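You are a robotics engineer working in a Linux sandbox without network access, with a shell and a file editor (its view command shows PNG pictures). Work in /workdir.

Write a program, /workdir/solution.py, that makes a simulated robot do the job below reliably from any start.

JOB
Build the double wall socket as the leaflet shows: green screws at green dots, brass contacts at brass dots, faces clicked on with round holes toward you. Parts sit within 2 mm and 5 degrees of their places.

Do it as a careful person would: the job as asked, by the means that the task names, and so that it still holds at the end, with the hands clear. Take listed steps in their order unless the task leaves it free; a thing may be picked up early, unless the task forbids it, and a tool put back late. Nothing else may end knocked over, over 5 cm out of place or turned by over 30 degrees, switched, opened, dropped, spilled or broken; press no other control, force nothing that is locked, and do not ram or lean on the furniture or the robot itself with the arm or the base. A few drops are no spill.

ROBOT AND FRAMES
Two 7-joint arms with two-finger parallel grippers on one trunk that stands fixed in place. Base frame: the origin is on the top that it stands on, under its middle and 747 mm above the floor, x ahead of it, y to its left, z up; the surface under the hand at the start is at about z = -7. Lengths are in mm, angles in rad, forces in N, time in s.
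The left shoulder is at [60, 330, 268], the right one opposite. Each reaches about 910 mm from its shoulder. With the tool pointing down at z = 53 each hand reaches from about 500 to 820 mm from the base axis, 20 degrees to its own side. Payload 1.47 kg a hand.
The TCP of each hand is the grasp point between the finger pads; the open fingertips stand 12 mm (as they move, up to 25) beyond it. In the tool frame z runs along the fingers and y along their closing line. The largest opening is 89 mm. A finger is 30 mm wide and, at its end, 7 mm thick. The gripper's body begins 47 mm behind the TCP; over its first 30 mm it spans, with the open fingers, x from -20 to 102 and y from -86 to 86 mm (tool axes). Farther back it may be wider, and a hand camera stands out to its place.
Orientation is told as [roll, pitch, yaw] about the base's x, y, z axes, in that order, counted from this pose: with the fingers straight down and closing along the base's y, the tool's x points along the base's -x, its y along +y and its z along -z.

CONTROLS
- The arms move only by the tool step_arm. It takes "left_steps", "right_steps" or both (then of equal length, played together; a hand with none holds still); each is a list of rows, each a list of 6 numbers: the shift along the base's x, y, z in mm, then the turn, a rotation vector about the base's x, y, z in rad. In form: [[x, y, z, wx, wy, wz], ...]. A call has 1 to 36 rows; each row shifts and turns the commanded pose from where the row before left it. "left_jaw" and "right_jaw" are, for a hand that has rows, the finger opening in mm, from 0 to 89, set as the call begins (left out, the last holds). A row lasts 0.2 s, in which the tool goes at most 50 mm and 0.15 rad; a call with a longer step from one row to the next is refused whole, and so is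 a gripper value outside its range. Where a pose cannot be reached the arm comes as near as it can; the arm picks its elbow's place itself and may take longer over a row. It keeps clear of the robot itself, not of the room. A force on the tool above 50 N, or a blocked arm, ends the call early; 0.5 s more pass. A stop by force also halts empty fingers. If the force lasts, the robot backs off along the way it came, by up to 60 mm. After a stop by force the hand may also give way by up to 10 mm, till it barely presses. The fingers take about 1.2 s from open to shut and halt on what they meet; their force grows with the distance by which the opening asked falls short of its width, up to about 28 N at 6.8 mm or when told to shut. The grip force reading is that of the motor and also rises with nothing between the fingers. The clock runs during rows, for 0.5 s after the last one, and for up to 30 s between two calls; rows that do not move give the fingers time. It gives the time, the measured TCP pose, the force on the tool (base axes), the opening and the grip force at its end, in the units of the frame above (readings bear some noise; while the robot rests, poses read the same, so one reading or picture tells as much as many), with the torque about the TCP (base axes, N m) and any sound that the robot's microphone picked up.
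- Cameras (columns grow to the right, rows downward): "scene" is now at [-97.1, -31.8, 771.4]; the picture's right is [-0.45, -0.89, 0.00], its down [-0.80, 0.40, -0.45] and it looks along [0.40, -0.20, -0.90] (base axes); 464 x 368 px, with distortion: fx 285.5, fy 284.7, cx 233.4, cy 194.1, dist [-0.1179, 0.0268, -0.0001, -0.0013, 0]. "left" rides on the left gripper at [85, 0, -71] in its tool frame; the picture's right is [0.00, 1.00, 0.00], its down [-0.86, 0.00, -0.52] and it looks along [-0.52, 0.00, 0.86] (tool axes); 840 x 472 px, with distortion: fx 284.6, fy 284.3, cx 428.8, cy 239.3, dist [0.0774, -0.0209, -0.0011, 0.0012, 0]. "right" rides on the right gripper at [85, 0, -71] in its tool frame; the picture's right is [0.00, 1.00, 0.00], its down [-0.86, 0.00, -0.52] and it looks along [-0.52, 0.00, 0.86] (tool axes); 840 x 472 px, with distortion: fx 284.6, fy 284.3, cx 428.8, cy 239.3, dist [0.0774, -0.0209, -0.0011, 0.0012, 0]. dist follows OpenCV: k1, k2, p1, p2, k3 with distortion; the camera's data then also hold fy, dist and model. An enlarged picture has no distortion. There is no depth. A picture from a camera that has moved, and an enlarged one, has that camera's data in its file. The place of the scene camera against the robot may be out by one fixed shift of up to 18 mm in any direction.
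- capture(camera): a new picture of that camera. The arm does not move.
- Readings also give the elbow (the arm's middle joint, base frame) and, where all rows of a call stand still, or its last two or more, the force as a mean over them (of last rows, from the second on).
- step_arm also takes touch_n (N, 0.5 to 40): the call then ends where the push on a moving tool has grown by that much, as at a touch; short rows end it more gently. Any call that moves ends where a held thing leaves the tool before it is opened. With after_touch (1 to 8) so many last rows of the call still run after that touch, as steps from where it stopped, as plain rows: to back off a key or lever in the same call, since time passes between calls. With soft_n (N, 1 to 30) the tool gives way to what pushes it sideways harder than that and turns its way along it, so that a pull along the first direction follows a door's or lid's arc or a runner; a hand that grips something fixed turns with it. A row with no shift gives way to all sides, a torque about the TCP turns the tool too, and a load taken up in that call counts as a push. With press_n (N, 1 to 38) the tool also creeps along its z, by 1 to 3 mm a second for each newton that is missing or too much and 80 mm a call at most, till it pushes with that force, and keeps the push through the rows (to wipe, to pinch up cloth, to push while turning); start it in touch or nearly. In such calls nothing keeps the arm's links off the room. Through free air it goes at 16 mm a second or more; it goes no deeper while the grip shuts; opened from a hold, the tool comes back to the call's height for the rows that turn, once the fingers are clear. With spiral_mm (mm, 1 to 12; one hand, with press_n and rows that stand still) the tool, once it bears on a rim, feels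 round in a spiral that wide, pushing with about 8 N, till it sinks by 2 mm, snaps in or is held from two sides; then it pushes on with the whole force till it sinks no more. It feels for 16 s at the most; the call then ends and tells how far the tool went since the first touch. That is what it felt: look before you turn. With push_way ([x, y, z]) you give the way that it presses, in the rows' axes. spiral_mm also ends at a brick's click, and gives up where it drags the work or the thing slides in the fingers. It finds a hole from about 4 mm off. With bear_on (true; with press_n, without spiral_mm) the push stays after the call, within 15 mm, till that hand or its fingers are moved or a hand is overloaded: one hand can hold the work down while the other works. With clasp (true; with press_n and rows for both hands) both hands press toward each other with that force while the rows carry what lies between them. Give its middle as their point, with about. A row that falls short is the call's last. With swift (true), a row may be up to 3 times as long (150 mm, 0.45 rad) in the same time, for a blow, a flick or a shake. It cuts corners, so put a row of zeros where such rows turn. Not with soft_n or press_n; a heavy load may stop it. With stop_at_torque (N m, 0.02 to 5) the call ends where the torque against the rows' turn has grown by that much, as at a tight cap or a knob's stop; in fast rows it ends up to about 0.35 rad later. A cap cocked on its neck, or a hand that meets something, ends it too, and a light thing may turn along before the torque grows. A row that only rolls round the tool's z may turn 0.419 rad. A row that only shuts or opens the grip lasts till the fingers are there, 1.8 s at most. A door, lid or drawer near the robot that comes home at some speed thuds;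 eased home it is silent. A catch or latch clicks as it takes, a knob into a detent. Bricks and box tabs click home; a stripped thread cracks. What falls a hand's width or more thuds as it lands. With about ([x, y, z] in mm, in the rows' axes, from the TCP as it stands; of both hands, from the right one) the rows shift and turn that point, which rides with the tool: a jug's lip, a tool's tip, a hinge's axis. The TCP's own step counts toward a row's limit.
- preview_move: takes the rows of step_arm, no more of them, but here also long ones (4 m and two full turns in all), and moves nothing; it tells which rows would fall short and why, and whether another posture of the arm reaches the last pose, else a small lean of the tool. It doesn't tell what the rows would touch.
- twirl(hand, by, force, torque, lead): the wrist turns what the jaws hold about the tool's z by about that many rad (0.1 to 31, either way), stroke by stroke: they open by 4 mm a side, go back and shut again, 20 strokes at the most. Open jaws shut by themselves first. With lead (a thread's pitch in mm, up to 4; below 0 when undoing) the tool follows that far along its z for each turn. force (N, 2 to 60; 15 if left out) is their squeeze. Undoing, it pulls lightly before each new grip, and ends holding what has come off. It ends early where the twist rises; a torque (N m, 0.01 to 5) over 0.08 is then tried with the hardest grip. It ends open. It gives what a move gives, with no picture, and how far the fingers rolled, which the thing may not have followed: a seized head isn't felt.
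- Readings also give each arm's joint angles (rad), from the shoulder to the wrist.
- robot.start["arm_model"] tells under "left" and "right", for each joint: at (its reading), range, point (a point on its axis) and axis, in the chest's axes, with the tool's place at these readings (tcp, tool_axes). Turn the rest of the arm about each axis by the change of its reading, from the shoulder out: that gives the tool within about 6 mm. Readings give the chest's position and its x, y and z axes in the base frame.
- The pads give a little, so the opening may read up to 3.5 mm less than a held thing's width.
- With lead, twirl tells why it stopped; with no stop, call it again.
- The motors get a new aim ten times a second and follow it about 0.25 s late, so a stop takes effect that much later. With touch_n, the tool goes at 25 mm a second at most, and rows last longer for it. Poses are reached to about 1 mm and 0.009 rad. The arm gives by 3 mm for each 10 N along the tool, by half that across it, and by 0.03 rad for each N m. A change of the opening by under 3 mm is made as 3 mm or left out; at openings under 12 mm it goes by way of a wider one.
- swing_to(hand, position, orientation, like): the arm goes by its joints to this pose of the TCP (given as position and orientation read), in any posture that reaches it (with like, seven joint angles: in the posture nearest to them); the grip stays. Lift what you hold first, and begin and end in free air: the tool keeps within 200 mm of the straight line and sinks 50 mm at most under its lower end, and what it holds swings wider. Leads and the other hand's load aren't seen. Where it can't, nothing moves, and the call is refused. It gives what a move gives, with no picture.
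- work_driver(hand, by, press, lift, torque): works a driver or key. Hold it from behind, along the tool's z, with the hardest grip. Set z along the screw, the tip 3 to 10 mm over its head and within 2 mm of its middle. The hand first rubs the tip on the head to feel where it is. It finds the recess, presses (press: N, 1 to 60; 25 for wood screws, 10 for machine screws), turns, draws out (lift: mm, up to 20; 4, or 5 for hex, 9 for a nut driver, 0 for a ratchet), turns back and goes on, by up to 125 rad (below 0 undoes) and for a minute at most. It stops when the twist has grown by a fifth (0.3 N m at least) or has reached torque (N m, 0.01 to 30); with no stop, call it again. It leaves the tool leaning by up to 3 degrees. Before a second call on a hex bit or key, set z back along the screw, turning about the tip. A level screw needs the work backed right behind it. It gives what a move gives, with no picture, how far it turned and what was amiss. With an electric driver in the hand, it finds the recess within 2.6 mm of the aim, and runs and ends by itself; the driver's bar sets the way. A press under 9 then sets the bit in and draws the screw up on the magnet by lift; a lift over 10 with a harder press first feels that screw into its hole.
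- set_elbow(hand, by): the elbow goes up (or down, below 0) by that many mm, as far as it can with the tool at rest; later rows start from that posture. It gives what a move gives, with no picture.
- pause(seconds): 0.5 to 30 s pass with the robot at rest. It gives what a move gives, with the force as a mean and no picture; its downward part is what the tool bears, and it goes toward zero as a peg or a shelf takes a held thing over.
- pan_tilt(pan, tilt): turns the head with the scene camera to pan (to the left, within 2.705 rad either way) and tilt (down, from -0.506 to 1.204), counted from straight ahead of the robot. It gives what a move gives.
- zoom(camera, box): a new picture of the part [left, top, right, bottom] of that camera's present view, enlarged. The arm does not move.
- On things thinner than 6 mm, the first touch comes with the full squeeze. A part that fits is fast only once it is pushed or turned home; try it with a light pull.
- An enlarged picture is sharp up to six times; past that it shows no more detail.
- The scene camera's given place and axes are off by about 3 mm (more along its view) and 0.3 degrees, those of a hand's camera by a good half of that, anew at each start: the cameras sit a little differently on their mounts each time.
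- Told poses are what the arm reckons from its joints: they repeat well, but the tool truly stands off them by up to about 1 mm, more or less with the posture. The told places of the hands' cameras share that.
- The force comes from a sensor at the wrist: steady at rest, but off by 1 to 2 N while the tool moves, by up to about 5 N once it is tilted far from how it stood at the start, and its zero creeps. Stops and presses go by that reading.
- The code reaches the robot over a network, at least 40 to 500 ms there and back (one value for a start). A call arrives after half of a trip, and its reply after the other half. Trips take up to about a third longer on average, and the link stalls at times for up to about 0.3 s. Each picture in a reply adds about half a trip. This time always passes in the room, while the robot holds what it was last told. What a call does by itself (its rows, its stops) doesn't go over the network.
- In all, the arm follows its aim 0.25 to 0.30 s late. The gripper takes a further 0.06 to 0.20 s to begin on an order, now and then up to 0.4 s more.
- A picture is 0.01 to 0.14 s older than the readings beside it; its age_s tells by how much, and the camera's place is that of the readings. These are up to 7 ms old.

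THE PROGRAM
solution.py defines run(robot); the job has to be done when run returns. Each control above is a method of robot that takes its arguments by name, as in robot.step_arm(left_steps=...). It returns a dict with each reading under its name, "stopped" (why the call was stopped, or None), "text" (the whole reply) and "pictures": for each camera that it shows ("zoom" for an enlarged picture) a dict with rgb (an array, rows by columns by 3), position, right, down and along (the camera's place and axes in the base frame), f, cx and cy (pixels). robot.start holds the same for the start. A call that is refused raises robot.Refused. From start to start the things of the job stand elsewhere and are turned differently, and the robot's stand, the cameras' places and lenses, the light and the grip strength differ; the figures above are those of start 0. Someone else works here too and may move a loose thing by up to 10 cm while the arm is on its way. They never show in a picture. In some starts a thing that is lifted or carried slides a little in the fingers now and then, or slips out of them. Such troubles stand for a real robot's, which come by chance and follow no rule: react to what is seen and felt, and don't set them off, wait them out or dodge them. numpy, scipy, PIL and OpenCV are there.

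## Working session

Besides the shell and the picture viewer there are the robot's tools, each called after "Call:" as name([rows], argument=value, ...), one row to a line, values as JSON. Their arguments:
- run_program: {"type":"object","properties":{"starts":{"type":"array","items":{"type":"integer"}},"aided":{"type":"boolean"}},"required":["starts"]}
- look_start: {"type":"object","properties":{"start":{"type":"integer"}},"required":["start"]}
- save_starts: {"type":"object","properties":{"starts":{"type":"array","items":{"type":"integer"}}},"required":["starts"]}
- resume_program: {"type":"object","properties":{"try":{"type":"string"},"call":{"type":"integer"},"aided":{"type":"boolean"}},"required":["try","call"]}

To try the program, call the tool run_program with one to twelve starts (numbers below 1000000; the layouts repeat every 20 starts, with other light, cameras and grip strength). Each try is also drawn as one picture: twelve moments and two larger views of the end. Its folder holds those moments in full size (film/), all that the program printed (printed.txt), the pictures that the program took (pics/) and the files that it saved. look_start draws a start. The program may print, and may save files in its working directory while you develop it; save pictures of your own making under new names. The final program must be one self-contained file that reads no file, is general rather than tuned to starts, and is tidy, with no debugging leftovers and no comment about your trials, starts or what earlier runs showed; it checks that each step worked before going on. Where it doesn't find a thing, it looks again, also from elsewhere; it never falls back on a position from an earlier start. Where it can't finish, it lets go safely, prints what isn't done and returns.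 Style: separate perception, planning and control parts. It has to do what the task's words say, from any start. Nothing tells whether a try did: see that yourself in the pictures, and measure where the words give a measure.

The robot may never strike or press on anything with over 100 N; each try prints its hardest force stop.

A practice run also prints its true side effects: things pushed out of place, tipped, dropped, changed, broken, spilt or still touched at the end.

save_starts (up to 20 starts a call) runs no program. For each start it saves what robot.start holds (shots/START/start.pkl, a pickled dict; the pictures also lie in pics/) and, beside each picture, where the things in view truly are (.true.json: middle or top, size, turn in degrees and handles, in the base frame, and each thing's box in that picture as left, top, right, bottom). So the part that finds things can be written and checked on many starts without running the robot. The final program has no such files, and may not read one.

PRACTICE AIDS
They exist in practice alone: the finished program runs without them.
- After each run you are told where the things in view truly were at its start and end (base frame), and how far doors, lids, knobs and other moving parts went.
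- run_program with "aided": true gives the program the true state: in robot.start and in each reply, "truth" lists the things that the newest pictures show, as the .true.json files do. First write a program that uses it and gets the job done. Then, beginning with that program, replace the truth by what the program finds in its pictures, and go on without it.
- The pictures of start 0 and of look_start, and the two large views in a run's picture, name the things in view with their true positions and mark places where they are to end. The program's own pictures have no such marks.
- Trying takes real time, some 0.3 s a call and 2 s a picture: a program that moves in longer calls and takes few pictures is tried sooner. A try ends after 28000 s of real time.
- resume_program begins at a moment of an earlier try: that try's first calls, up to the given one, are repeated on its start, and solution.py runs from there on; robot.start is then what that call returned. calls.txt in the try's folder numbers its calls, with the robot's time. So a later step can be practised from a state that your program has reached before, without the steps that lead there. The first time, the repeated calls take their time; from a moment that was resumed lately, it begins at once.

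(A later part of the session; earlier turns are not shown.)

```bash
cd /workdir/dev; wc -l src/*; cat src/00_head.py src/10_models.py
```

```text
  204 src/00_head.py
  171 src/10_models.py
  179 src/20_fit.py
  391 src/30_find.py
  171 src/40_plan.py
  196 src/50_grasp.py
  205 src/60_control.py
  433 src/70_job.py
 1950 total
"""Builds the double wall socket with two arms.

The file has five parts: geometry, part models, perception, planning and control, followed by the job itself.
Lengths are in mm and angles in rad. A pose is a 4 x 4 matrix in the base frame unless its name says otherwise.
"""
import itertools
from contextlib import suppress
from dataclasses import dataclass, field, replace
from functools import cached_property, lru_cache

import cv2
import numpy as np
from scipy.spatial import ConvexHull
from scipy.spatial.transform import Rotation

# ======================================================================================================================
# Geometry
# ======================================================================================================================

PI = np.pi
UP = np.array([0.0, 0.0, 1.0])


def pose(shift=(0, 0, 0), turn=(0, 0, 0)):
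    """The pose with this origin and this rotation vector."""
    result = np.eye(4)
    result[:3, :3] = cv2.Rodrigues(np.array(turn, float))[0]
    result[:3, 3] = shift
    return result


def flat_pose(place, yaw):
    return pose(place, (0, 0, yaw))


def frame_of(place, axes):
    """The pose with this origin whose x, y and z axes are, as nearly as can be, the three given."""
    return pose(place, Rotation.from_matrix(np.array(axes, float).T).as_rotvec())


def inverse(frame):
    return np.linalg.inv(frame)


def apply(frame, points):
    return np.asarray(points, float) @ frame[:3, :3].T + frame[:3, 3]


def origin(frame):
    return frame[:3, 3].copy()


def shifted(frame, shift):
    """The frame moved by a shift given in base axes."""
    return pose(shift) @ frame


def raised(frame, height):
    return shifted(frame, UP * height)


def at_height(frame, height):
    return raised(frame, height - frame[2, 3])


def yaw_of(frame):
    return np.arctan2(frame[1, 0], frame[0, 0])


def tilt_of(frame):
    return np.arccos(np.clip(frame[2, 2], -1, 1))


def turn_between(first, second):
    """The shortest rotation vector, in base axes, from one frame's attitude to another's."""
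    return Rotation.from_matrix(second[:3, :3] @ first[:3, :3].T).as_rotvec()


def twist_of(frame):
    """A frame's origin and rotation vector as six numbers."""
    return np.r_[origin(frame), turn_between(np.eye(4), frame)]


def gap(first, second):
    """Distance and angle between two frames."""
    return np.linalg.norm(origin(second) - origin(first)), np.linalg.norm(turn_between(first, second))


def level_gap(first, second):
    """The distance between points as seen from above."""
    return np.linalg.norm(np.asarray(first)[..., :2] - np.asarray(second)[..., :2], axis=-1)


def wrap(angle):
    return (angle + PI) % (2 * PI) - PI


def unit(vectors):
    vectors = np.asarray(vectors, float)
    return vectors / np.maximum(np.linalg.norm(vectors, axis=-1, keepdims=True), 1e-9)


def block(xs, ys, zs):
    """The corners of a box; a single number stands for the span from minus to plus that number."""
    return np.array(list(itertools.product(*[(-s, s) if np.isscalar(s) else s for s in (xs, ys, zs)])), float)


def prism(outline, axis, span):
    """The corners of a convex outline drawn out along one axis."""
    return np.vstack([np.insert(np.array(outline, float), axis, end, axis=1) for end in span])


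def bevelled(xs, ys, zs, bevels):
    """The corners of a box whose top edges at low x, high x, low y and high y are cut back at 45 degrees."""
    layers = [block(xs, ys, [zs[0]])]
    for depth in sorted({0.0, *bevels}):
        cut = np.maximum(np.array(bevels) - depth, 0)
        layers.append(block((xs[0] + cut[0], xs[1] - cut[1]), (ys[0] + cut[2], ys[1] - cut[3]), [zs[1] - depth]))
    return np.vstack(layers)


def mirrored(items, axis):
    flip = np.where(np.arange(3) == axis, -1.0, 1.0)
    return [*items, *[item * flip for item in items]]


def ring(centre, radii):
    angles = np.linspace(0, 2 * PI, 21)
    return np.array(centre) + np.c_[np.c_[np.cos(angles), np.sin(angles)] * radii, 0 * angles]


def rectangle(centre, half_x, half_y):
    return np.array(centre) + np.array([[1, 1, 0], [-1, 1, 0], [-1, -1, 0], [1, -1, 0], [1, 1, 0]]) * [half_x, half_y, 0]


class Shape:
    """A rigid thing made of convex solids, with lines (prints, holes) on its surface."""

    def __init__(self, solids, marks=(), spacing=2.0, fewest=1):
        self.solids, self.marks = solids, marks
        self.spacing, self.fewest = spacing, fewest  # of the points on each line
        self.corners = np.vstack(solids)
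        self.hulls = [ConvexHull(solid) for solid in solids]
        faces = [np.unique(hull.equations.round(5), axis=0) for hull in self.hulls]
        most = max(map(len, faces))
        self.planes = np.array([np.resize(planes, (most, 4)) for planes in faces], np.float32)
        self.middle = (self.corners.min(0) + self.corners.max(0)) / 2
        self.radius = np.linalg.norm(self.corners - self.middle, axis=1).max()

    def heights(self, points):
        """Signed distances (solid, face, point) of points over the faces."""
        return self.planes[..., :3] @ np.asarray(points, np.float32).T + self.planes[..., 3:]

    def distance(self, points):
        """A lower bound on each point's distance from the shape; negative inside."""
        return self.heights(points).max(1).min(0)

    def hides(self, eye, points):
        """For each point, whether the shape lies between it and the eye (both in the shape's frame)."""
        near, far = self.heights(points) + 0.04, self.heights([eye]) + 0.04
        crossing = near / np.where(near == far, 1e-6, near - far)
        enter = np.where(near > 0, np.where(far > 0, 2, crossing), 0).max(1)
        leave = np.where((near <= 0) & (far > 0), crossing, 1).min(1)
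        return (enter < leave).any(0)

    def creases(self):
        for solid, hull in zip(self.solids, self.hulls):
            for face, neighbours in enumerate(hull.neighbors):
                for apex, other in enumerate(neighbours):
                    if face < other and hull.equations[face, :3] @ hull.equations[other, :3] < 0.9:
                        yield solid[np.delete(hull.simplices[face], apex)]

    def sample(self, segments):
        points, tangents = [np.empty((0, 3))], [np.empty((0, 3))]
        for start, end in segments:
            count = max(self.fewest, round(np.linalg.norm(end - start) / self.spacing))
            points.append(start + np.outer((np.arange(count) + 0.5) / count, end - start))
            tangents.append(np.tile(unit(end - start), (count, 1)))
        return np.vstack(points), np.vstack(tangents)

    @cached_property
    def surface(self):
        """Points spread evenly over the outside, and the normals there."""
        triangles = np.vstack([solid[hull.simplices] for solid, hull in zip(self.solids, self.hulls)])
        normals = np.vstack([hull.equations[:, :3] for hull in self.hulls])
        areas = np.linalg.norm(np.cross(triangles[:, 1] - triangles[:, 0], triangles[:, 2] - triangles[:, 0]), axis=1)
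        random = np.random.default_rng(0)
        chosen = random.choice(len(areas), 3000, p=areas / areas.sum())
        points = (triangles[chosen] * random.dirichlet((1, 1, 1), 3000)[..., None]).sum(1)
        outside = self.distance(points + 0.05 * normals[chosen]) > 0
        return points[outside], normals[chosen][outside]

    @cached_property
    def edges(self):
        """Points and tangents along every line that a camera can see; seams between flush solids are left out."""
        points, tangents = self.sample(self.creases())
        side = unit(np.cross(tangents, [0.31, 0.53, 0.79]))
        inside = np.mean([self.distance(points + 0.1 * (side * np.cos(a) + np.cross(tangents, side) * np.sin(a))) < 0
                          for a in np.arange(24) * PI / 12], axis=0)
        keep = np.flatnonzero((np.abs(inside - 0.5) > 0.06) & (inside < 0.95))
        keep = keep[np.unique(points[keep].round(1), axis=0, return_index=True)[1]]
        printed = self.sample(pair for mark in self.marks for pair in zip(mark, mark[1:]))
        return np.vstack([points[keep], printed[0]]), np.vstack([tangents[keep], printed[1]])

# ======================================================================================================================
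# Part models. Each has its origin under its middle and, when built in, the axes of the jig: x along the nests.
# ======================================================================================================================

NESTS = (26.0, -26.0)
TRAY_SLOTS = (45.0, 15.0, -15.0, -45.0)
GREEN_DOTS = [(8.0, y - 16.82, 0.33) for y in NESTS]
BRASS_DOT = (0.0, 11.28, 15.92)
ROUND_HOLES = [(-23.0, 0.0, 18.56), (7.0, 0.0, 18.56)]


def jig_shape():
    post = prism([(34.52, 0), (34.52, 15.74), (36.43, 18.96), (57.05, 18.96), (57.05, 0)], 1, (-20.56, 20.56))
    ear_guide = prism([(17.14, 18.96), (17.14, 21.24), (19.14, 24.25), (20.56, 24.25), (20.56, 18.96)], 0, (41, 57.05))
    back_guide = prism([(17.65, 0), (17.65, 6.12), (19.62, 9.21), (21.56, 9.21), (21.56, 0)], 0, (18, 34.52))
    pad = block((18, 34.52), (9.05, 17.65), (0, 1.6))
    nest = mirrored([post, *mirrored([ear_guide, back_guide, pad], 1)], 0)
    return Shape([block(65.5, 61.5, (-12, 0)), *[solid + [0, y, 0] for y in NESTS for solid in nest]],
                 [ring(dot, 4.14) for dot in GREEN_DOTS], 2.5)


def tray_shape():
    spacers = [bevelled((-16.1, 16.1), (y + 2.35, end), (0, 6), (0, 0, 1.1, bevel))
               for y, end, bevel in ((-15, 12.65, 1.1), (15, 42.65, 1.1), (45, 56.9, 0))]
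    return Shape([block(31.6, 62, (-5.8, 0)), spacers[0], *mirrored(spacers[1:], 1)], spacing=2.5)


def bracket_shape():
    sheet = (19.42, 20.4)
    neck = [(x, side * y) for x, y in [(34.5, 6.6), (35.5, 7.6), (40.2, 7.9), (45.5, 5.1), (50.8, 2.9)] for side in (1, -1)]
    ear = [(50.8, 2.9), (53, 5.07), (53, 13.6), (52.1, 15.7), (50, 16.6), (45.2, 16.6), (43.1, 15.7), (42.2, 13.6),
           (42.2, 9.3), (49.5, 3)]
    end = [block((32.4, 33.38), 5.82, (0, 20.4)), block((33.38, 34.5), 5.82, sheet), prism(neck, 2, sheet),
           *mirrored([prism(ear, 2, sheet)], 1)]
    tab = [block((3.87, 12.08), (-10.33, -5.82), (0, 0.98)), block((3.87, 12.08), (-11.31, -10.33), (0, 11.26))]
    hexagon = np.array([(np.sin(angle), np.cos(angle)) for angle in np.arange(6) * PI / 3])
    screw_head = prism(hexagon * 3.28 + [8, 6.72], 1, (-14.88, -11.31))
    holes = [ring((41.4, 0, 19.9), (2, 3.1)), *mirrored([ring((47.8, 11.6, 19.9), 1.9)], 1)]
    return Shape([block(32.4, 5.82, (0, 0.98)), *mirrored(end, 0), *tab, screw_head], mirrored(holes, 0))


def back_shape():
    body, rim, b = (0, 12.81), (12.81, 15.82), 1.02
    ends = mirrored([block((24.61, 31.62), 7.71, body), bevelled((24.61, 29.5), (-7.71, 7.71), rim, (b, b, 0, 0))], 0)
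    middle = [block(24.61, 7.71, (0, 3.92)), bevelled((-24.61, 24.61), (-3.08, 3.08), (3.92, 15.82), (0, 0, b, b))]
    dotted_side = [block(31.62, (7.71, 17.03), body), bevelled((-29.5, 29.5), (7.71, 14.88), rim, (b, b, b, b))]
    notched_side = [block(31.62, (-9.55, -7.71), body), bevelled((-29.5, 29.5), (-9.55, -7.71), rim, (0, 0, 0, b)),
                    *[block(xs, (-17.03, -9.55), body) for xs in ((-31.62, 2.81), (13.14, 31.62))],
                    *[bevelled(xs, (-14.88, -9.55), rim, (b, b, b, 0)) for xs in ((-29.5, 2.81), (13.14, 29.5))]]
    return Shape([*ends, *middle, *dotted_side, *notched_side], [ring(BRASS_DOT, 2.06)])


def contact_shape():
    side = [block(24, (1.42, 2.03), (0, 11.4)), *mirrored([block((12.2, 24), (0.56, 2.03), (11.4, 17.4))], 0)]
    return Shape([block(24, 1.42, (0, 0.6)), *mirrored(side, 1)], spacing=2.0, fewest=2)


def face_shape():
    slots = [rectangle(np.add(hole, (10.5, y, 0)), length, 1.1) for hole in ROUND_HOLES
             for y, length in ((6.3, 4.4), (-6.3, 3.5))]
    return Shape([block(31.63, 17.04, (0, 11.86)), bevelled((-29.05, 29.05), (-14.52, 14.52), (11.86, 18.46), [1.03] * 4)],
                 [*slots, *[ring(hole, 2.7) for hole in ROUND_HOLES], rectangle((0, 0, -0.1), 30.1, 15.5)])


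def plate_shape():
    sheet = (0, 5.0)
    side = [(end * x, y) for x, y in [(58, 41.39), (58, 55.6), (56.7, 58.7), (53.6, 60)] for end in (1, -1)]
    return Shape([block(29.91, 10.7, sheet), *mirrored([block((29.91, 58), 41.39, sheet)], 0),
                  *mirrored([prism(side, 2, sheet)], 1)], spacing=3.0)


@dataclass(frozen=True)
class Site:
    """A box on a part, two opposite sides of which the pads can take."""
    centre: tuple
    half: tuple
    axis: int  # the fingers close along this axis of the part


@dataclass(frozen=True)
class Handling:
    """How a part is held and built in."""
    sites: tuple  # where it can be held; it is built in by the first
    tip_height: float  # of the fingertips over its underside
    spare: float  # how much wider than the part the fingers come down
    release: float  # how far over its seat it is let go, unless it touches before
    guided: float  # from this height over its seat it finds its way alone
    slides: tuple = (0,)  # how far from the middle of the first site it may be held


@dataclass(frozen=True, eq=False)
class Kind:
    name: str
    shape: Shape
    tone: str  # the colour class that its surface has in any light
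    proof: str  # the colour class that tells it from things of like shape
    mark: tuple = None  # colour class and places of what tells one end from the other
    handling: Handling = None


def box_sites(half, top):
    """The sites of a box-like part: across it, along it, and from its top to its underside."""
    body = (0, 0, half[2])
    return Site(body, half, 1), Site(body, half, 0), Site((0, 0, top / 2), (*half[:2], top / 2), 2)


BRACKET_SITES = (Site((8, -12.6, 6.7), (3, 2.3, 3), 1), Site((0, 0, 0.5), (30, 5.8, 0.5), 1),
                 *[Site((x, 0, 19.9), (3, 16.6, 0.5), 1) for x in (47.5, -47.5)],
                 *[Site((8, -10.8, 5.6), (4.1, 1.5, 5.6), axis) for axis in (0, 2)],
                 Site((0, 0, 9.7), (33.4, 5.8, 9.7), 0))
PLATE_SITES = (Site((0, 0, 2.5), (29, 10.7, 2.5), 1), *[Site((0, y, 2.5), (29, 9.3, 2.5), 1) for y in (50.7, -50.7)])

JIG = Kind("jig", jig_shape(), "grey", "grey", ("green", GREEN_DOTS))
TRAY = Kind("tray", tray_shape(), "warm", "warm")
BRACKET = Kind("bracket", bracket_shape(), "brass", "warm", ("green", [(8, -13.5, 7.5), (8, -7, 7)]),
               Handling(BRACKET_SITES, tip_height=3, spare=16, release=0.6, guided=2.2))
BACK = Kind("back", back_shape(), "dark", "dark", ("warm", [BRASS_DOT]),
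            Handling(box_sites((31.6, 17, 6.4), 15.8), tip_height=3.5, spare=10, release=0.8, guided=4))
BRASS = Kind("brass contact", contact_shape(), "brass", "golden", None,
             Handling(box_sites((24, 2, 8.75), 17.5), tip_height=11, spare=12, release=2, guided=7))
TINNED = Kind("tinned contact", BRASS.shape, "plain", "silver", None, replace(BRASS.handling, release=7, guided=8.4))
FACE = Kind("face", face_shape(), "light", "light", ("dark", ROUND_HOLES),
            Handling(box_sites((31.6, 17, 5.9), 18.5), tip_height=3, spare=10, release=-2, guided=2.8, slides=(0, 10, -10)))
PLATE = Kind("wall plate", plate_shape(), "light", "light", None,
             Handling(PLATE_SITES, tip_height=1.5, spare=14, release=2, guided=7.5, slides=(0, 12, -12)))
CONTACTS = (BRASS, TINNED)

# A leaflet leans back on its stand; the origin is the middle of its lower edge.
LEAFLET = Shape([prism([(0, 0), (146, 265), (193, 0)], 1, (-210, 210))])
JIG_SPACE = Shape([block(57, 48, (-12, 33))])  # what the jig and the socket in it take up
WALL = Shape([block((0, 500), 2000, (-100, 1500))])


@dataclass(frozen=True)
class Step:
    kind: Kind
    seat: tuple  # the part's origin in the jig's frame
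    guides: tuple  # the kinds of the parts that it has to fit into or over


# The leaflet's steps, in their order.
STEPS = [*[Step(kind, (0, nest + y, z), guides)
           for kind, y, z, guides in [(BRACKET, 0, 0, (JIG,)), (BACK, 0, 1.5, (JIG, BRACKET)), (BRASS, 5.4, 5.4, (BACK,)),
                                      (TINNED, -5.4, 5.4, (BACK,)), (FACE, 0, 14.65, (BRACKET, BACK))] for nest in NESTS],
         Step(PLATE, (0, 0, 26.5), (FACE,))]
KIT = {JIG: 1, TRAY: 1, PLATE: 1, BRACKET: 2, BACK: 2, FACE: 2, BRASS: 2, TINNED: 2}

FINGER_SKIN = pose((0, 0, 0.5))  # the fingers look this much longer than they feel


def tip_reach(opening):
    """How far the fingertips stand beyond the TCP; they swing on links."""
    return np.sqrt(55.0 ** 2 - (opening / 2 - 8.93) ** 2) - 29.7


def rounded(half_width, top, bottom, radius):
    """The outline of a rectangle with rounded corners."""
    corner = [(half_width - radius * a, radius * b) for a, b in ((1, 0), (0.293, 0.293), (0, 1))]
    return [(side * x, end + way * z) for x, z in corner for side in (1, -1) for end, way in ((top, 1), (bottom, -1))]


@lru_cache(maxsize=64)
def finger_shape(opening, with_links=True):
    """Both fingers in the tool frame."""
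    finger = [prism(rounded(14.7, -38.05, -0.85, 2.9), 1, (0, 2.1)), prism(rounded(15.45, -38.1, 0, 2.3), 1, (2.1, 7.1)),
              block(7.5, (7.1, 14), (-45, -10.8))]
    if with_links:
        finger.append(np.vstack([block(17, (3, 22), [-36]), block(17, (0, 50), [-75])]))
    return Shape(mirrored([solid + [0, opening / 2, tip_reach(opening)] for solid in finger], 1), spacing=1.2)
```

```bash
cd /workdir/dev; cat src/50_grasp.py
```

```text
@dataclass
class Grasp:
    tool: np.ndarray
    width: float  # of the part between the pads
    opening: float  # with which the fingers come down
    cost: float


@lru_cache(maxsize=64)
def finger_points(opening):
    fingers = finger_shape(opening)
    return np.vstack([fingers.corners, fingers.sample(fingers.creases())[0][::4]])


def finger_clearance(tool, opening, bodies):
    fingers, points = finger_shape(opening), apply(tool, finger_points(opening))
    return min((min(shape.distance(apply(inverse(place), points)).min(),
                    fingers.distance(apply(inverse(tool) @ place, shape.corners)).min()) for shape, place in bodies),
               default=np.inf)


def hold_on(thing, site, tool):
    """How well the pads hold a site: by the area that they cover of it, and by how near that is to its centre."""
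    shares = np.linspace(-0.95, 0.95, 20)
    points = np.insert(np.array(list(itertools.product(shares, shares))), site.axis, 0, axis=1) * site.half
    local = apply(inverse(tool) @ thing.pose, points + site.centre)
    covered = (np.abs(local[:, 0]) < 14) & (local[:, 2] < tip_reach(2 * site.half[site.axis]) - 1)
    if not covered.any():
        return 0.0
    area = covered.mean() * 4 * np.prod(np.delete(site.half, site.axis))
    return area / (area + 30) / (1 + np.linalg.norm(points[covered].mean(0)) / 20)


def site_poses(thing, site, pitches, slides, heights):
    """Tool poses with a site between the pads, each with its pitch from the steepest way down."""
    centre, bottom = apply(thing.pose, site.centre), thing.corners[:, 2].min()
    tips = finger_shape(2 * site.half[site.axis], False).corners
    for side, pitch in itertools.product((1, -1), pitches):
        closing = side * thing.pose[:3, site.axis]
        along = unit(np.cross(UP, closing))
        tool = frame_of(centre, [along, closing, np.cross(along, closing)]) @ pose(turn=(0, pitch, 0))
        tool = tool @ pose((np.clip(14 * pitch, -10, 10), 0, -20))
        for slide, height in itertools.product(slides, heights):
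            yield shifted(tool, slide * along + UP * (bottom + height - apply(tool, tips)[:, 2].min())), pitch


def fitting_poses(thing):
    """The tool poses square on a part, from which it can be built in."""
    handling = thing.kind.handling
    site = handling.sites[0]
    height = handling.tip_height + tip_reach(2 * site.half[1] + 6)
    return [(thing.pose @ tool_pose((slide, site.centre[1], height), yaw), 0.0) for slide in handling.slides for yaw in (0, PI)]


def is_steep(tool):
    """Whether the fingers point down far enough, and close levelly enough, to work on the table."""
    return tool[2, 2] < -0.4 and tool[2, 0] > -0.55 and abs(tool[2, 1]) < 0.7


def grasps(bench, thing, site, poses):
    """Those of the tool poses at which the fingers have room and find a hold."""
    width, room = 2 * site.half[site.axis], bench.room()
    bodies = bench.round(thing, thing.kind.shape.radius + 40)
    for tool, pitch in poses:
        hold = hold_on(thing, site, tool)
        if hold < 0.1 or not is_steep(tool):
            continue
        openings = [width + spare for spare in (thing.kind.handling.spare, 7, 4.5)]
        clearance, opening = max((min(finger_clearance(tool, opening, bodies), 1.5), opening) for opening in openings)
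        if clearance > -0.3 and finger_clearance(tool, width + 3, [thing.body]) > -0.3:
            tips = [(x, side * (opening / 2 + y), 25) for x in range(-15, 16, 5) for y in (2, 7) for side in (1, -1)]
            crowded = np.mean(room(apply(tool, tips)) < 0)
            lever = level_gap(apply(tool, (0, 0, 20)), thing.middle)
            yield Grasp(tool, width, opening, abs(pitch) - 2 * hold - 0.3 * clearance + crowded + lever / 100)


def miss_cost(bench, hand, tool):
    """How much a grasp has in common with those that have failed: the hand, the place and the attitude."""
    return sum((hand == other) + np.less(gap(tool, miss), (5, 0.1)) @ [1.5, 0.5] for other, miss in bench.misses)


def reach_cost(bench, chain, tool):
    """How cramped it is for the arm to work at this pose and to stand back from it; infinite where it can't."""
    least = np.inf
    for place in (tool, backed_off(tool, HEADROOM)):
        angles = chain.natural(place)
        least = -1 if angles is None else min(least, arm_clearance(bench, chain, angles))
        if least < 0:
            return np.inf
    return 1.5 * ramp(least, 35, 0)


def reaches(bench, chain, tool):
    return np.isfinite(reach_cost(bench, chain, tool))


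def seat_pose(bench, step):
    """Where a step's part has to go: its seat in the jig, shifted and turned as the parts that guide it are."""
    offsets = [(0, 0, 0)] if JIG in step.guides else []
    for thing in bench.built_in():
        if thing.kind in step.guides and abs(thing.step.seat[1] - step.seat[1]) < 30:
            offset = inverse(bench.jig.pose @ pose(thing.step.seat)) @ thing.pose
            offsets.append((*offset[:2, 3], yaw_of(offset)))
    x, y, yaw = np.mean(offsets, axis=0)
    return bench.jig.pose @ flat_pose(np.add(step.seat, (x, y, 0)), yaw)


def lies_in(thing, seat):
    """Whether a part lies about as it has to in its seat."""
    turns = (0,) if thing.kind.mark else (0, PI)
    return any(np.less(gap(thing.pose, seat @ flat_pose((0, 0, 0), turn)), (4, 0.1)).all() for turn in turns)


@dataclass
class Move:
    hand: str
    thing: Thing
    grasp: Grasp
    targets: list  # the poses in which the thing may be left, the best first
    cost: float


def fitting_moves(bench, chains, thing, seat):
    """The ways to carry a part straight to its seat; chains names the hands, the one at work first."""
    for grasp in grasps(bench, thing, thing.kind.handling.sites[0], fitting_poses(thing)):
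        for rank, (hand, chain) in enumerate(chains.items()):
            cost = sum(reach_cost(bench, chain, tool) for tool in (grasp.tool, seat @ inverse(thing.pose) @ grasp.tool))
            if np.isfinite(cost):
                yield Move(hand, thing, grasp, [seat], cost + grasp.cost + 0.6 * rank)


def free_spots(bench, chains, thing):
    """Places on the bare table with room for this thing and the hand, well apart and the handiest first."""
    points = bench.grid[::5, ::5].reshape(-1, 3) + UP * bench.table
    radius = thing.kind.shape.radius
    room = np.min([bench.room()(points),
                   *[other.plan_gaps(points) - 18 for other in bench.things if other is not thing]], axis=0)
    elbow_room = np.min([level_gap(points, (0, 0)), *[level_gap(points, chain.base) for chain in chains.values()],
                         *[shape.distance(apply(inverse(place), points)) + 60 for shape, place in bench.tall_bodies()]], axis=0)
    cost = (0.5 * level_gap(points, thing.middle) + 0.5 * level_gap(points, bench.jig.middle)
            - 4 * np.minimum(room, radius + 25) - 5 * np.minimum(elbow_room, 230))
    cost[room < max(radius, 45)] = np.inf
    spots = []
    while np.isfinite(cost.min()) and len(spots) < 6:
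        spots.append(points[cost.argmin()])
        cost[level_gap(points, spots[-1]) < 70] = np.inf
    return spots


def resting_places(bench, shape, rest, spots):
    """Poses in which a shape lies on a given side at these spots."""
    return [flat_pose(place, yaw_of(bench.jig.pose) + turn) @ resting_poses(shape)[rest] for place in spots for turn in TURNS]


def within_reach(bench, chain, grip, targets):
    """The first few of a thing's resting places, all on the same side, in which the arm can leave it with this grip."""
    for tool in [target @ inverse(grip) for target in targets[:1]]:
        if apply(tool, block(14, 10, [24]))[:, 2].min() < bench.table - 1 or not is_steep(tool):
            return []
    return list(itertools.islice((target for target in targets if reaches(bench, chain, target @ inverse(grip))), 10))


def is_handy(bench, chains, thing, seat):
    """Whether a part that lies so can be built in or, if it lies on its side, be taken by a hand that leans to right it."""
    if nearest_rest(*thing.body) == UPRIGHT:
        return any(move.cost < 1.5 for move in fitting_moves(bench, chains, thing, seat))
    top = thing.pose[:3, 2]
    tool = tool_pose(thing.middle, np.arctan2(top[1], top[0]), unit(np.cross(UP, top))[:2] * 1.05) @ pose((15, 0, -22))
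    return any(reaches(bench, chain, tool) for chain in chains.values())


def staging_moves(bench, chains, thing, seat):
    """The ways to lay a part handily on a free spot: upright if that can be, or else as near to that as can be."""
    shape, sites = thing.kind.shape, thing.kind.handling.sites
    pitches = np.radians([0, 15, -15, 25, -25, 35, -35, 45, -45, 55, -55, 64, -64])
    heights = (0.8, 5, 10) if thing.corners[:, 2].max() > bench.table + 8 else (0.8,)
    choices = [*grasps(bench, thing, sites[0], fitting_poses(thing))]
    for site in sites:
        if abs(thing.pose[2, site.axis]) < 0.7:
            choices += grasps(bench, thing, site, site_poses(thing, site, pitches, (0, 5.5, -5.5, 11, -11, 18, -18), heights))
    moves = [Move(hand, thing, grasp, [], grasp.cost + 0.1 * rank + miss_cost(bench, hand, grasp.tool))
             for grasp in choices for rank, hand in enumerate(chains)]
    for move in moves:
        move.cost += reach_cost(bench, chains[move.hand], move.grasp.tool)
    moves = sorted((move for move in moves if np.isfinite(move.cost)), key=lambda move: move.cost)
    spots = free_spots(bench, chains, thing)
    for rest in np.argsort([-lying[2, 2] for lying in resting_poses(shape)]):
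        targets = [target for target in resting_places(bench, shape, rest, spots)
                   if is_handy(bench, chains, Thing(thing.kind, target), seat)]
        for move in moves:
            move.targets = within_reach(bench, chains[move.hand], inverse(move.grasp.tool) @ thing.pose, targets)
            if move.targets:
                yield move
```

```bash
cd /workdir/dev; cat src/70_job.py
```

```text
# ======================================================================================================================
# The job
# ======================================================================================================================

# From where the left hand looks over the table: x, y and yaw. The right hand's are their mirror images.
STATIONS = [(340, 60, 0), (270, 90, PI), (380, 400, PI), (440, 330, PI / 2)]

# How far a guessed pose may be out, along and about x, y and z.
ANYHOW = (5, 5, 3, 0.14, 0.14, 0.1)
FALLEN = (2.5, 2.5, 2.5, 0.2, 0.2, 0.1)
ROUGH = (4, 4, 1, 0.03, 0.03, 0.1)
CLOSE = (2.5, 2.5, 1.5, 0.03, 0.03, 0.04)
SURVEYED = (2.5, 2.5, 1.5, 0.002, 0.002, 0.03)
MEASURED = (1, 1, 0.3, 0.002, 0.002, 0.007)
IN_SEAT = (0.6, 0.6, 0.08, 0.002, 0.002, 0.01)
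OFF_SEAT = (2, 2, 3, 0.06, 0.1, 0.04)
IN_GRIP = (1.0, 0.4, 0.15, 0.002, 0.002, 0.005)
SLID = (4, 0.4, 3, 0.004, 0.2, 0.005)


class Scout:
    """Finds and measures things with the hands' cameras and keeps the bench up to date."""
    SURE = 1.2  # a find with this merit ends a search

    def __init__(self, team, bench):
        self.team, self.bench = team, bench
        self.rejected = []  # the guessed things of the present search that came to nothing
        self.finds = []  # the places at which lost parts have been found so far

    def survey(self):
        """Looks over the table from all stations."""
        self.rejected = []
        for hand in list(self.team.chains):
            for x, y, yaw in STATIONS:
                arm = self.team.use(hand)
                arm.open_wide()
                if arm.travel(tool_pose((x, arm.side * y, HIGH - 20), arm.side * yaw)):
                    arm.straighten()
                    if not arm.calibrated:
                        arm.calibrate()
                    self.look_round()

    def circle(self, point):
        """Takes the camera to three sides of a point, in turn, and looks round from each."""
        self.rejected = []
        arm = self.team.arm
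        arm.open_wide()
        above = np.r_[point[:2], self.bench.table + 170]
        for yaw in yaw_and_lean(arm.aim)[0] + np.array([0, 2.1, -2.1]):
            goals = (tool_pose(above, yaw + turn) @ pose((back, 0, 0)) for back in (0, 90) for turn in TURNS[:3])
            if any(reaches(self.bench, arm.chain, goal) and arm.travel(goal) for goal in goals):
                self.look_round()
                yield

    def search_near(self, point):
        """Looks round a point until nothing is missing."""
        for _ in self.circle(point) if self.bench.missing() else ():
            if not self.bench.missing():
                return

    def recover(self, kind, point):
        """Searches round a point for a part that has been moved or has fallen anyhow."""
        finds = []
        for _ in self.circle(point):
            if kind not in self.bench.missing():
                return
            finds = sorted([*finds, *self.comb(kind, point)], key=lambda find: -find[0])
            if finds and finds[0][0] > self.SURE:
                break
        for _, thing in finds[:1]:
            self.bench.things.append(thing)
            self.finds.append(thing.middle)

    def comb(self, kind, point):
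        """The things of a kind that seem to lie round a point, each after its merit. What was found before has less."""
        rolls = np.radians([-20, 0, 20] if kind is PLATE else range(0, 360, 30))
        point, groups = np.r_[point[:2], self.bench.table], []
        for centre in [point, *ring(point, 125)[::3]]:
            if all(score < self.SURE / 2 for score, _ in groups):
                view = self.team.arm.close_up(centre[None], 75)
                bodies = [thing.body for thing in self.bench.things if thing.plan_gap(centre) < 120]
                found = clusters(view, kind.shape, Trawl(view, kind, centre, bodies).catch(rolls))
                groups += [group for group in found[:8] if self.may_lie(view, Thing(kind, group[1][0]))]
        for score, places in sorted(groups, key=lambda group: -group[0])[:5]:
            thing = Thing(kind, places[0])
            support = self.identify(thing, [Guess(place, FALLEN, 8) for place in places], known=True, screened=False)
            if support and not self.is_known(thing):
                yield score + support - 0.15 * sum(level_gap(find, thing.middle) < 15 for find in self.finds), thing

    def look_round(self):
        """Adds the missing things that are in view and lie upright."""
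        view = self.team.arm.view()
        self.bench.note_surroundings(view)
        for kind in KIT:
            for guesses in self.sightings(view, kind) if kind in self.bench.missing() else ():
                thing = Thing(kind, guesses[0].pose)
                if kind in self.bench.missing() and self.may_lie(view, thing):
                    found = self.identify(thing, guesses, known=False) and not self.is_known(thing)
                    (self.bench.things if found else self.rejected).append(thing)

    def sightings(self, view, kind):
        """For each place that is worth a closer look, the guesses at how a thing of this kind lies there."""
        if kind in CONTACTS:
            return [[Guess(tray.pose @ pose((0, y, 0)), CLOSE, 2)] for tray in self.bench.all_of(TRAY) for y in TRAY_SLOTS]
        if kind is PLATE:
            return [[Guess(place, ANYHOW, 16)] for place in spot(view, kind, self.bench.table + 14)]
        return [[Guess(turned(kind.shape, place, UP * yaw), ROUGH, 7 if kind is JIG else 3)
                 for yaw in ((0, PI) if kind.mark else (0,))] for place in spot(view, kind, self.bench.table)
                if all(other.plan_gap(origin(place)) > 0 for other in self.bench.things)]

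    def may_lie(self, view, thing):
        """Whether a guessed thing is in plain view and on the table, and is neither known nor rejected twice."""
        middle = thing.middle
        return (view.sees(thing.corners).mean() > 0.9 and not self.is_known(thing)
                and sum(other.kind is thing.kind and level_gap(other.middle, middle) < 20 for other in self.rejected) < 2
                and all(level_gap(middle, chain.base) > 85 for chain in self.team.chains.values())
                and all(shape.distance(apply(inverse(place), [middle]))[0] > 0 for shape, place in self.bench.tall_bodies())
                and self.bench.room()(middle[None])[0] > -thing.kind.shape.radius - 70)

    def is_known(self, thing):
        return any(other.kind.shape is thing.kind.shape and level_gap(other.middle, thing.middle) < 8
                   and np.abs(np.diag(inverse(other.pose) @ thing.pose)).min() > 0.8 for other in self.bench.things)

    def identify(self, thing, guesses, known, screened=True):
        """Measures a thing in an enlarged picture; gives the support that its lines have there, or 0 if it isn't there."""
        view = self.team.arm.close_up(thing.corners, 3 * guesses[0].spread[0])
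        floor = self.bench.floor_under(thing)
        fit = recognise(view, thing.kind, guesses, floor, self.bench.round(thing) if screened else [], known)
        if fit is None:
            return 0.0
        self.bench.put(thing, fit.pose)
        if thing.kind in CONTACTS and abs(thing.corners[:, 2].min() - floor) > 0.5:
            self.bench.ground(thing, origin(view.camera))
        return fit.support

    def confirm(self, thing):
        """Measures a loose thing anew; one that is no longer there is forgotten."""
        tray = self.bench.tray_under(thing)
        if tray:
            self.identify(tray, [Guess(tray.pose, ROUGH, 2)], known=True)
        if not self.identify(thing, [Guess(thing.pose, CLOSE, 2), Guess(thing.pose, ANYHOW, 5)], known=True):
            self.bench.lose(thing)
            raise Setback(f"a {thing.kind.name} is no longer where it was")

    def measure_grip(self, view, thing, grip):
        """The pose in the tool frame of a held thing, which may have slid between the pads."""
        tool = self.team.arm.tool
        fit = fit_either(view, thing.kind.shape, *[Guess(tool @ grip, spread, axes=tool) for spread in (IN_GRIP, SLID)])
        if fit.support < 0.38:
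            raise Setback(f"the {thing.kind.name} isn't seen in the fingers")
        return inverse(tool) @ fit.pose

    def measure_work(self, view):
        """Measures the jig, which is bolted down level, and the parts that are built in as far as they show."""
        jig = self.bench.jig
        for spread in [MEASURED] if self.bench.built_in() else [SURVEYED, MEASURED]:
            guess = Guess(flat_pose(origin(jig.pose), yaw_of(jig.pose)), spread)
            fit = fit_pose(view, JIG.shape, guess, self.bench.round(jig), 120)
            if fit.support > 0.3:
                self.bench.put(jig, fit.pose)
        for thing in self.bench.built_in():
            fit = fit_pose(view, thing.kind.shape, Guess(thing.pose, IN_SEAT), self.bench.round(thing), 45)
            if fit.support > 0.45 and fit.count > 60:
                thing.pose = fit.pose

    def misfit(self, thing, step):
        """Measures a part that has been let go at its seat; tells what is wrong with how it sits, if anything is."""
        view = self.team.arm.close_up(self.bench.jig.corners, 4)
        thing.pose = seat_pose(self.bench, step)
        self.measure_work(view)
        seat = seat_pose(self.bench, step)
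        fit = fit_either(view, thing.kind.shape, Guess(seat, IN_SEAT), Guess(raised(seat, 3), OFF_SEAT), self.bench.round(thing))
        if fit.support < 0.38:
            self.bench.lose(thing)
            raise Setback(f"the {thing.kind.name} isn't seen in its seat")
        thing.pose = fit.pose
        offset = twist_of(inverse(self.bench.jig.pose @ pose(step.seat)) @ fit.pose)
        aside, high, angle = np.linalg.norm(offset[:2]), offset[2], np.degrees(np.linalg.norm(offset[3:]))
        if aside > 1.9 or high > 1.2 or angle > 3:
            return f"the {thing.kind.name} sits {aside:.1f} mm aside, {high:.1f} mm high and {angle:.1f} degrees askew"
        return None


class Handler:
    """Takes, carries and places parts with the hand that is at work."""
    # Where a part catches, it is aimed this far aside, in turn.
    ASIDE = [(0, 0), (0, 0), (-0.8, 0), (0.8, 0), (0, 0.7), (0, -0.7), (-1.7, 0), (1.7, 0)]

    def __init__(self, team, bench, scout):
        self.team, self.bench, self.scout = team, bench, scout
        self.held = self.grip = None  # a thing and its pose in the tool frame

    def take(self, move):
        arm, thing, grasp = self.team.use(move.hand), move.thing, move.grasp
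        planned = thing.pose
        self.bench.misses.append((move.hand, grasp.tool))
        arm.set_jaw(grasp.opening)
        if not arm.travel(backed_off(grasp.tool, HEADROOM), then=[grasp.tool]):
            raise Setback(f"the {arm.hand} hand finds no way to a {thing.kind.name}")
        arm.straighten()
        self.scout.confirm(thing)
        if np.any(np.greater(gap(planned, thing.pose), (9, 0.15))):
            raise Setback(f"a {thing.kind.name} lies otherwise than planned for")
        pinch = apply(grasp.tool, (0, 0, 20))
        tool = flat_pose(apply(thing.pose @ inverse(planned), pinch), turn_between(planned, thing.pose)[2])
        tool = tool @ shifted(grasp.tool, -pinch)
        arm.settle(backed_off(tool, HEADROOM - 4))
        if arm.feel((backed_off(tool, 7), 5), (tool, 1), force=3) and arm.tool[2, 3] > tool[2, 3] + 3.2:
            raise Setback(f"the fingers meet something over a {thing.kind.name}")
        arm.set_jaw(0)
        if abs(arm.opening - grasp.width) > 2.5:
            arm.set_jaw(grasp.opening)
            self.bench.lose(thing)
            raise Setback(f"the fingers have missed a {thing.kind.name}")
        self.held, self.grip = thing, shifted(inverse(grasp.tool) @ planned, origin(inverse(arm.tool) @ tool) * [1, 0, 1])
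        self.bench.misses.clear()
        self.bench.last_seen.pop(thing.kind, None)
        arm.follow([raised(tool, rise) for rise in (6, 18, HEADROOM)])

    def look_at_held(self, *others):
        """Measures how the held thing sits, in a picture that holds these other things too."""
        arm = self.team.arm
        self.held.pose = arm.tool @ self.grip
        view = arm.close_up(np.vstack([thing.corners for thing in (self.held, *others)]), 4)
        self.grip = self.scout.measure_grip(view, self.held, self.grip)
        self.held.pose = arm.tool @ self.grip
        return view

    def carry_over(self, targets):
        """Brings the held thing over the first of these poses to which there is a way, and returns that."""
        arm, corners = self.team.arm, self.held.kind.shape.corners
        for target in targets:
            tool = target @ inverse(self.grip)
            rise = self.bench.table + HEADROOM - apply(target, corners)[:, 2].min()
            if arm.travel(raised(tool, rise), apply(self.grip, corners), [tool]):
                arm.straighten()
                return target
        raise Setback(f"there is no way for a {self.held.kind.name} to its place")

    def lay_down(self, targets):
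        arm = self.team.arm
        target = self.carry_over(targets)
        with suppress(Setback):
            self.look_at_held()
        tool = target @ inverse(self.grip)
        arm.feel((raised(tool, 40), 5), (raised(tool, 7), 3), (raised(tool, -7), 0.7), force=3)
        if arm.tool[2, 3] > tool[2, 3] + 7:
            arm.follow([raised(tool, HEADROOM)])
            self.bench.empty[:, level_gap(self.bench.grid, origin(target)) < self.held.kind.shape.radius] = False
            raise Setback("a spot that seemed free is taken")
        self.let_go()

    def insert(self, step):
        """Lowers the held part into its seat. Where it catches, it is eased on, or else lifted and aimed anew."""
        arm, handling = self.team.arm, step.kind.handling
        self.carry_over([seat_pose(self.bench, step)])
        hover, arm.snapped = arm.aim[2, 3], False
        for aside in self.ASIDE:
            self.scout.measure_work(self.look_at_held(self.bench.jig))
            tool = seat_pose(self.bench, step) @ pose((*aside, 0)) @ inverse(self.grip)
            arm.settle(at_height(tool, hover - 4))
            arm.feel((at_height(tool, hover - 7), 1.5), (raised(tool, handling.release), 1), force=3)
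            arm.press(8, tool[2, 3] + handling.guided)
            if arm.tool[2, 3] < tool[2, 3] + handling.guided:
                self.let_go()
                return
            arm.follow([at_height(arm.aim, hover)], 8)
        raise Setback(f"the {step.kind.name} doesn't go into its seat")

    def let_go(self):
        arm = self.team.arm
        self.held.pose, self.held = arm.tool @ self.grip, None
        arm.set_jaw(arm.opening + 5)
        self.withdraw()

    def withdraw(self):
        arm = self.team.arm
        rise = self.bench.table + HEADROOM + 55 - arm.aim[2, 3]
        if rise > 0:
            arm.follow([backed_off(arm.aim, share * rise) for share in (0.05, 0.15, 0.4, 1)])

    def press_on(self, thing, force):
        """Presses on the middle of a part with the fingertips."""
        arm = self.team.arm
        arm.set_jaw(14 if thing.kind in (FACE, BACK) else 0)
        top = apply(thing.pose, (0, 0, thing.kind.shape.corners[:, 2].max()))
        tool = shifted(arm.aim, top + UP * tip_reach(arm.opening) - origin(arm.aim))
        arm.follow([raised(tool, 8)])
        arm.feel((raised(tool, -22), 1))
        arm.press(force)
        arm.follow([raised(tool, 0), raised(tool, 4)], 6)
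        self.withdraw()

    def free_hand(self):
        """After a setback: lifts the hand clear of the work and lays down what it still holds."""
        arm, thing = self.team.arm, self.held
        arm.wait()
        if thing:
            thing.pose = arm.tool @ self.grip
            if arm.opening < 2:
                self.bench.lose(thing)
                self.held = None
        with suppress(Setback):
            self.withdraw()
        if self.held:
            spots = free_spots(self.bench, self.team.chains, thing)
            targets = resting_places(self.bench, thing.kind.shape, nearest_rest(*thing.body), spots)
            self.lay_down(within_reach(self.bench, arm.chain, self.grip, targets))

    def leave(self):
        """Lets go of what is still held, on whatever is under it if need be, and takes the hand away."""
        arm = self.team.arm
        for _ in range(3):
            with suppress(Setback):
                self.free_hand()
                break
        if self.held:
            with suppress(Setback):
                arm.feel((at_height(arm.aim, self.bench.table + 20), 3))
            self.let_go()
        arm.park()


class Builder:
    """Takes the leaflet's steps one by one and tries each again until it has worked."""
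    TRIES = 20

    def __init__(self, robot):
        self.bench = Bench()
        self.team = Team(robot, self.bench)
        self.scout = Scout(self.team, self.bench)
        self.handler = Handler(self.team, self.bench, self.scout)

    def build(self):
        self.team.rise()
        self.scout.survey()
        while self.bench.to_do():
            self.install(self.bench.to_do()[0])

    def install(self, step):
        upset = False
        for _ in range(self.TRIES):
            try:
                if upset:
                    self.handler.free_hand()
                upset = False
                if self.attempt(step):
                    return
            except Setback as setback:
                print(f"Setback: {setback}.")
                upset = True
        raise Setback(f"a {step.kind.name} could not be built in")

    def attempt(self, step):
        """Builds a part in, or lays it where that can be done next; tells whether it is in."""
        was_lost = step.kind in self.bench.missing()
        for kind in (JIG, *self.bench.last_seen, step.kind):
            self.find(kind)
        seat, things = seat_pose(self.bench, step), self.bench.loose(step.kind)
        things = [thing for thing in things if self.bench.jig.plan_gap(thing.corners) < 0] or things
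        if was_lost and lies_in(things[0], seat):
            self.secure(things[0], step)
            return True
        moves = [move for thing in things for move in fitting_moves(self.bench, self.team.chains, thing, seat)]
        for move in moves:
            move.cost += miss_cost(self.bench, move.hand, move.grasp.tool)
        move = min(moves, key=lambda move: move.cost, default=None)
        if move is None or move.cost > 5:
            self.stage(things, seat)
            return False
        self.handler.take(move)
        self.handler.insert(step)
        self.secure(move.thing, step)
        return True

    def find(self, kind):
        """Looks until all parts of a kind are known: where one was lost, under the wall plate, then everywhere."""
        if kind in self.bench.missing() and kind in self.bench.last_seen:
            self.scout.recover(kind, self.bench.last_seen[kind])
        if kind not in (JIG, PLATE):
            self.clear_plate()
        if kind in self.bench.missing():
            self.bench.forget_loose()
            self.scout.survey()
        for tray in self.bench.all_of(TRAY) if kind in CONTACTS and kind in self.bench.missing() else ():
            self.scout.search_near(tray.middle)
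        if kind in self.bench.missing():
            raise Setback(f"a {kind.name} isn't found")

    def clear_plate(self):
        """Lays the wall plate aside if it is over or next to another part, or may hide one."""
        for plate in self.bench.loose(PLATE):
            crowds = any(plate.plan_gap(thing.corners) < 15 for thing in self.bench.things if thing is not plate)
            if crowds or (self.bench.missing() and plate.corners[:, 2].max() > self.bench.table + 10):
                source = plate.middle
                self.stage([plate], self.bench.jig.pose @ pose(STEPS[-1].seat))
                self.scout.search_near(source)

    def stage(self, things, seat):
        """Lays one of these parts on a free spot."""
        move = next((move for thing in things for move in staging_moves(self.bench, self.team.chains, thing, seat)), None)
        if move is None:
            self.bench.lose(things[0])
            raise Setback(f"there is no way to take a {things[0].kind.name}")
        self.handler.take(move)
        self.handler.lay_down(move.targets)

    def secure(self, thing, step):
        """Clicks a face on, and makes sure that a part sits in its seat; one that hangs is pushed home lightly."""
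        if thing.kind is FACE:
            self.handler.press_on(thing, 46)
            if not self.team.arm.snapped:
                raise Setback("the face hasn't clicked")
        if thing.kind is PLATE:
            self.handler.press_on(thing, 30)
        if self.scout.misfit(thing, step):
            if level_gap(origin(thing.pose), origin(seat_pose(self.bench, step))) < 3:
                self.handler.press_on(thing, 10)
            misfit = self.scout.misfit(thing, step)
            if misfit:
                raise Setback(misfit)
        thing.step = step


def run(robot):
    builder = Builder(robot)
    try:
        builder.build()
        print("The double wall socket is built.")
    except (Setback, robot.Refused) as trouble:
        print(f"Stopped: {trouble}. Not built in: {', '.join(step.kind.name for step in builder.bench.to_do())}.")
    with suppress(Setback, robot.Refused):
        builder.handler.leave()
```

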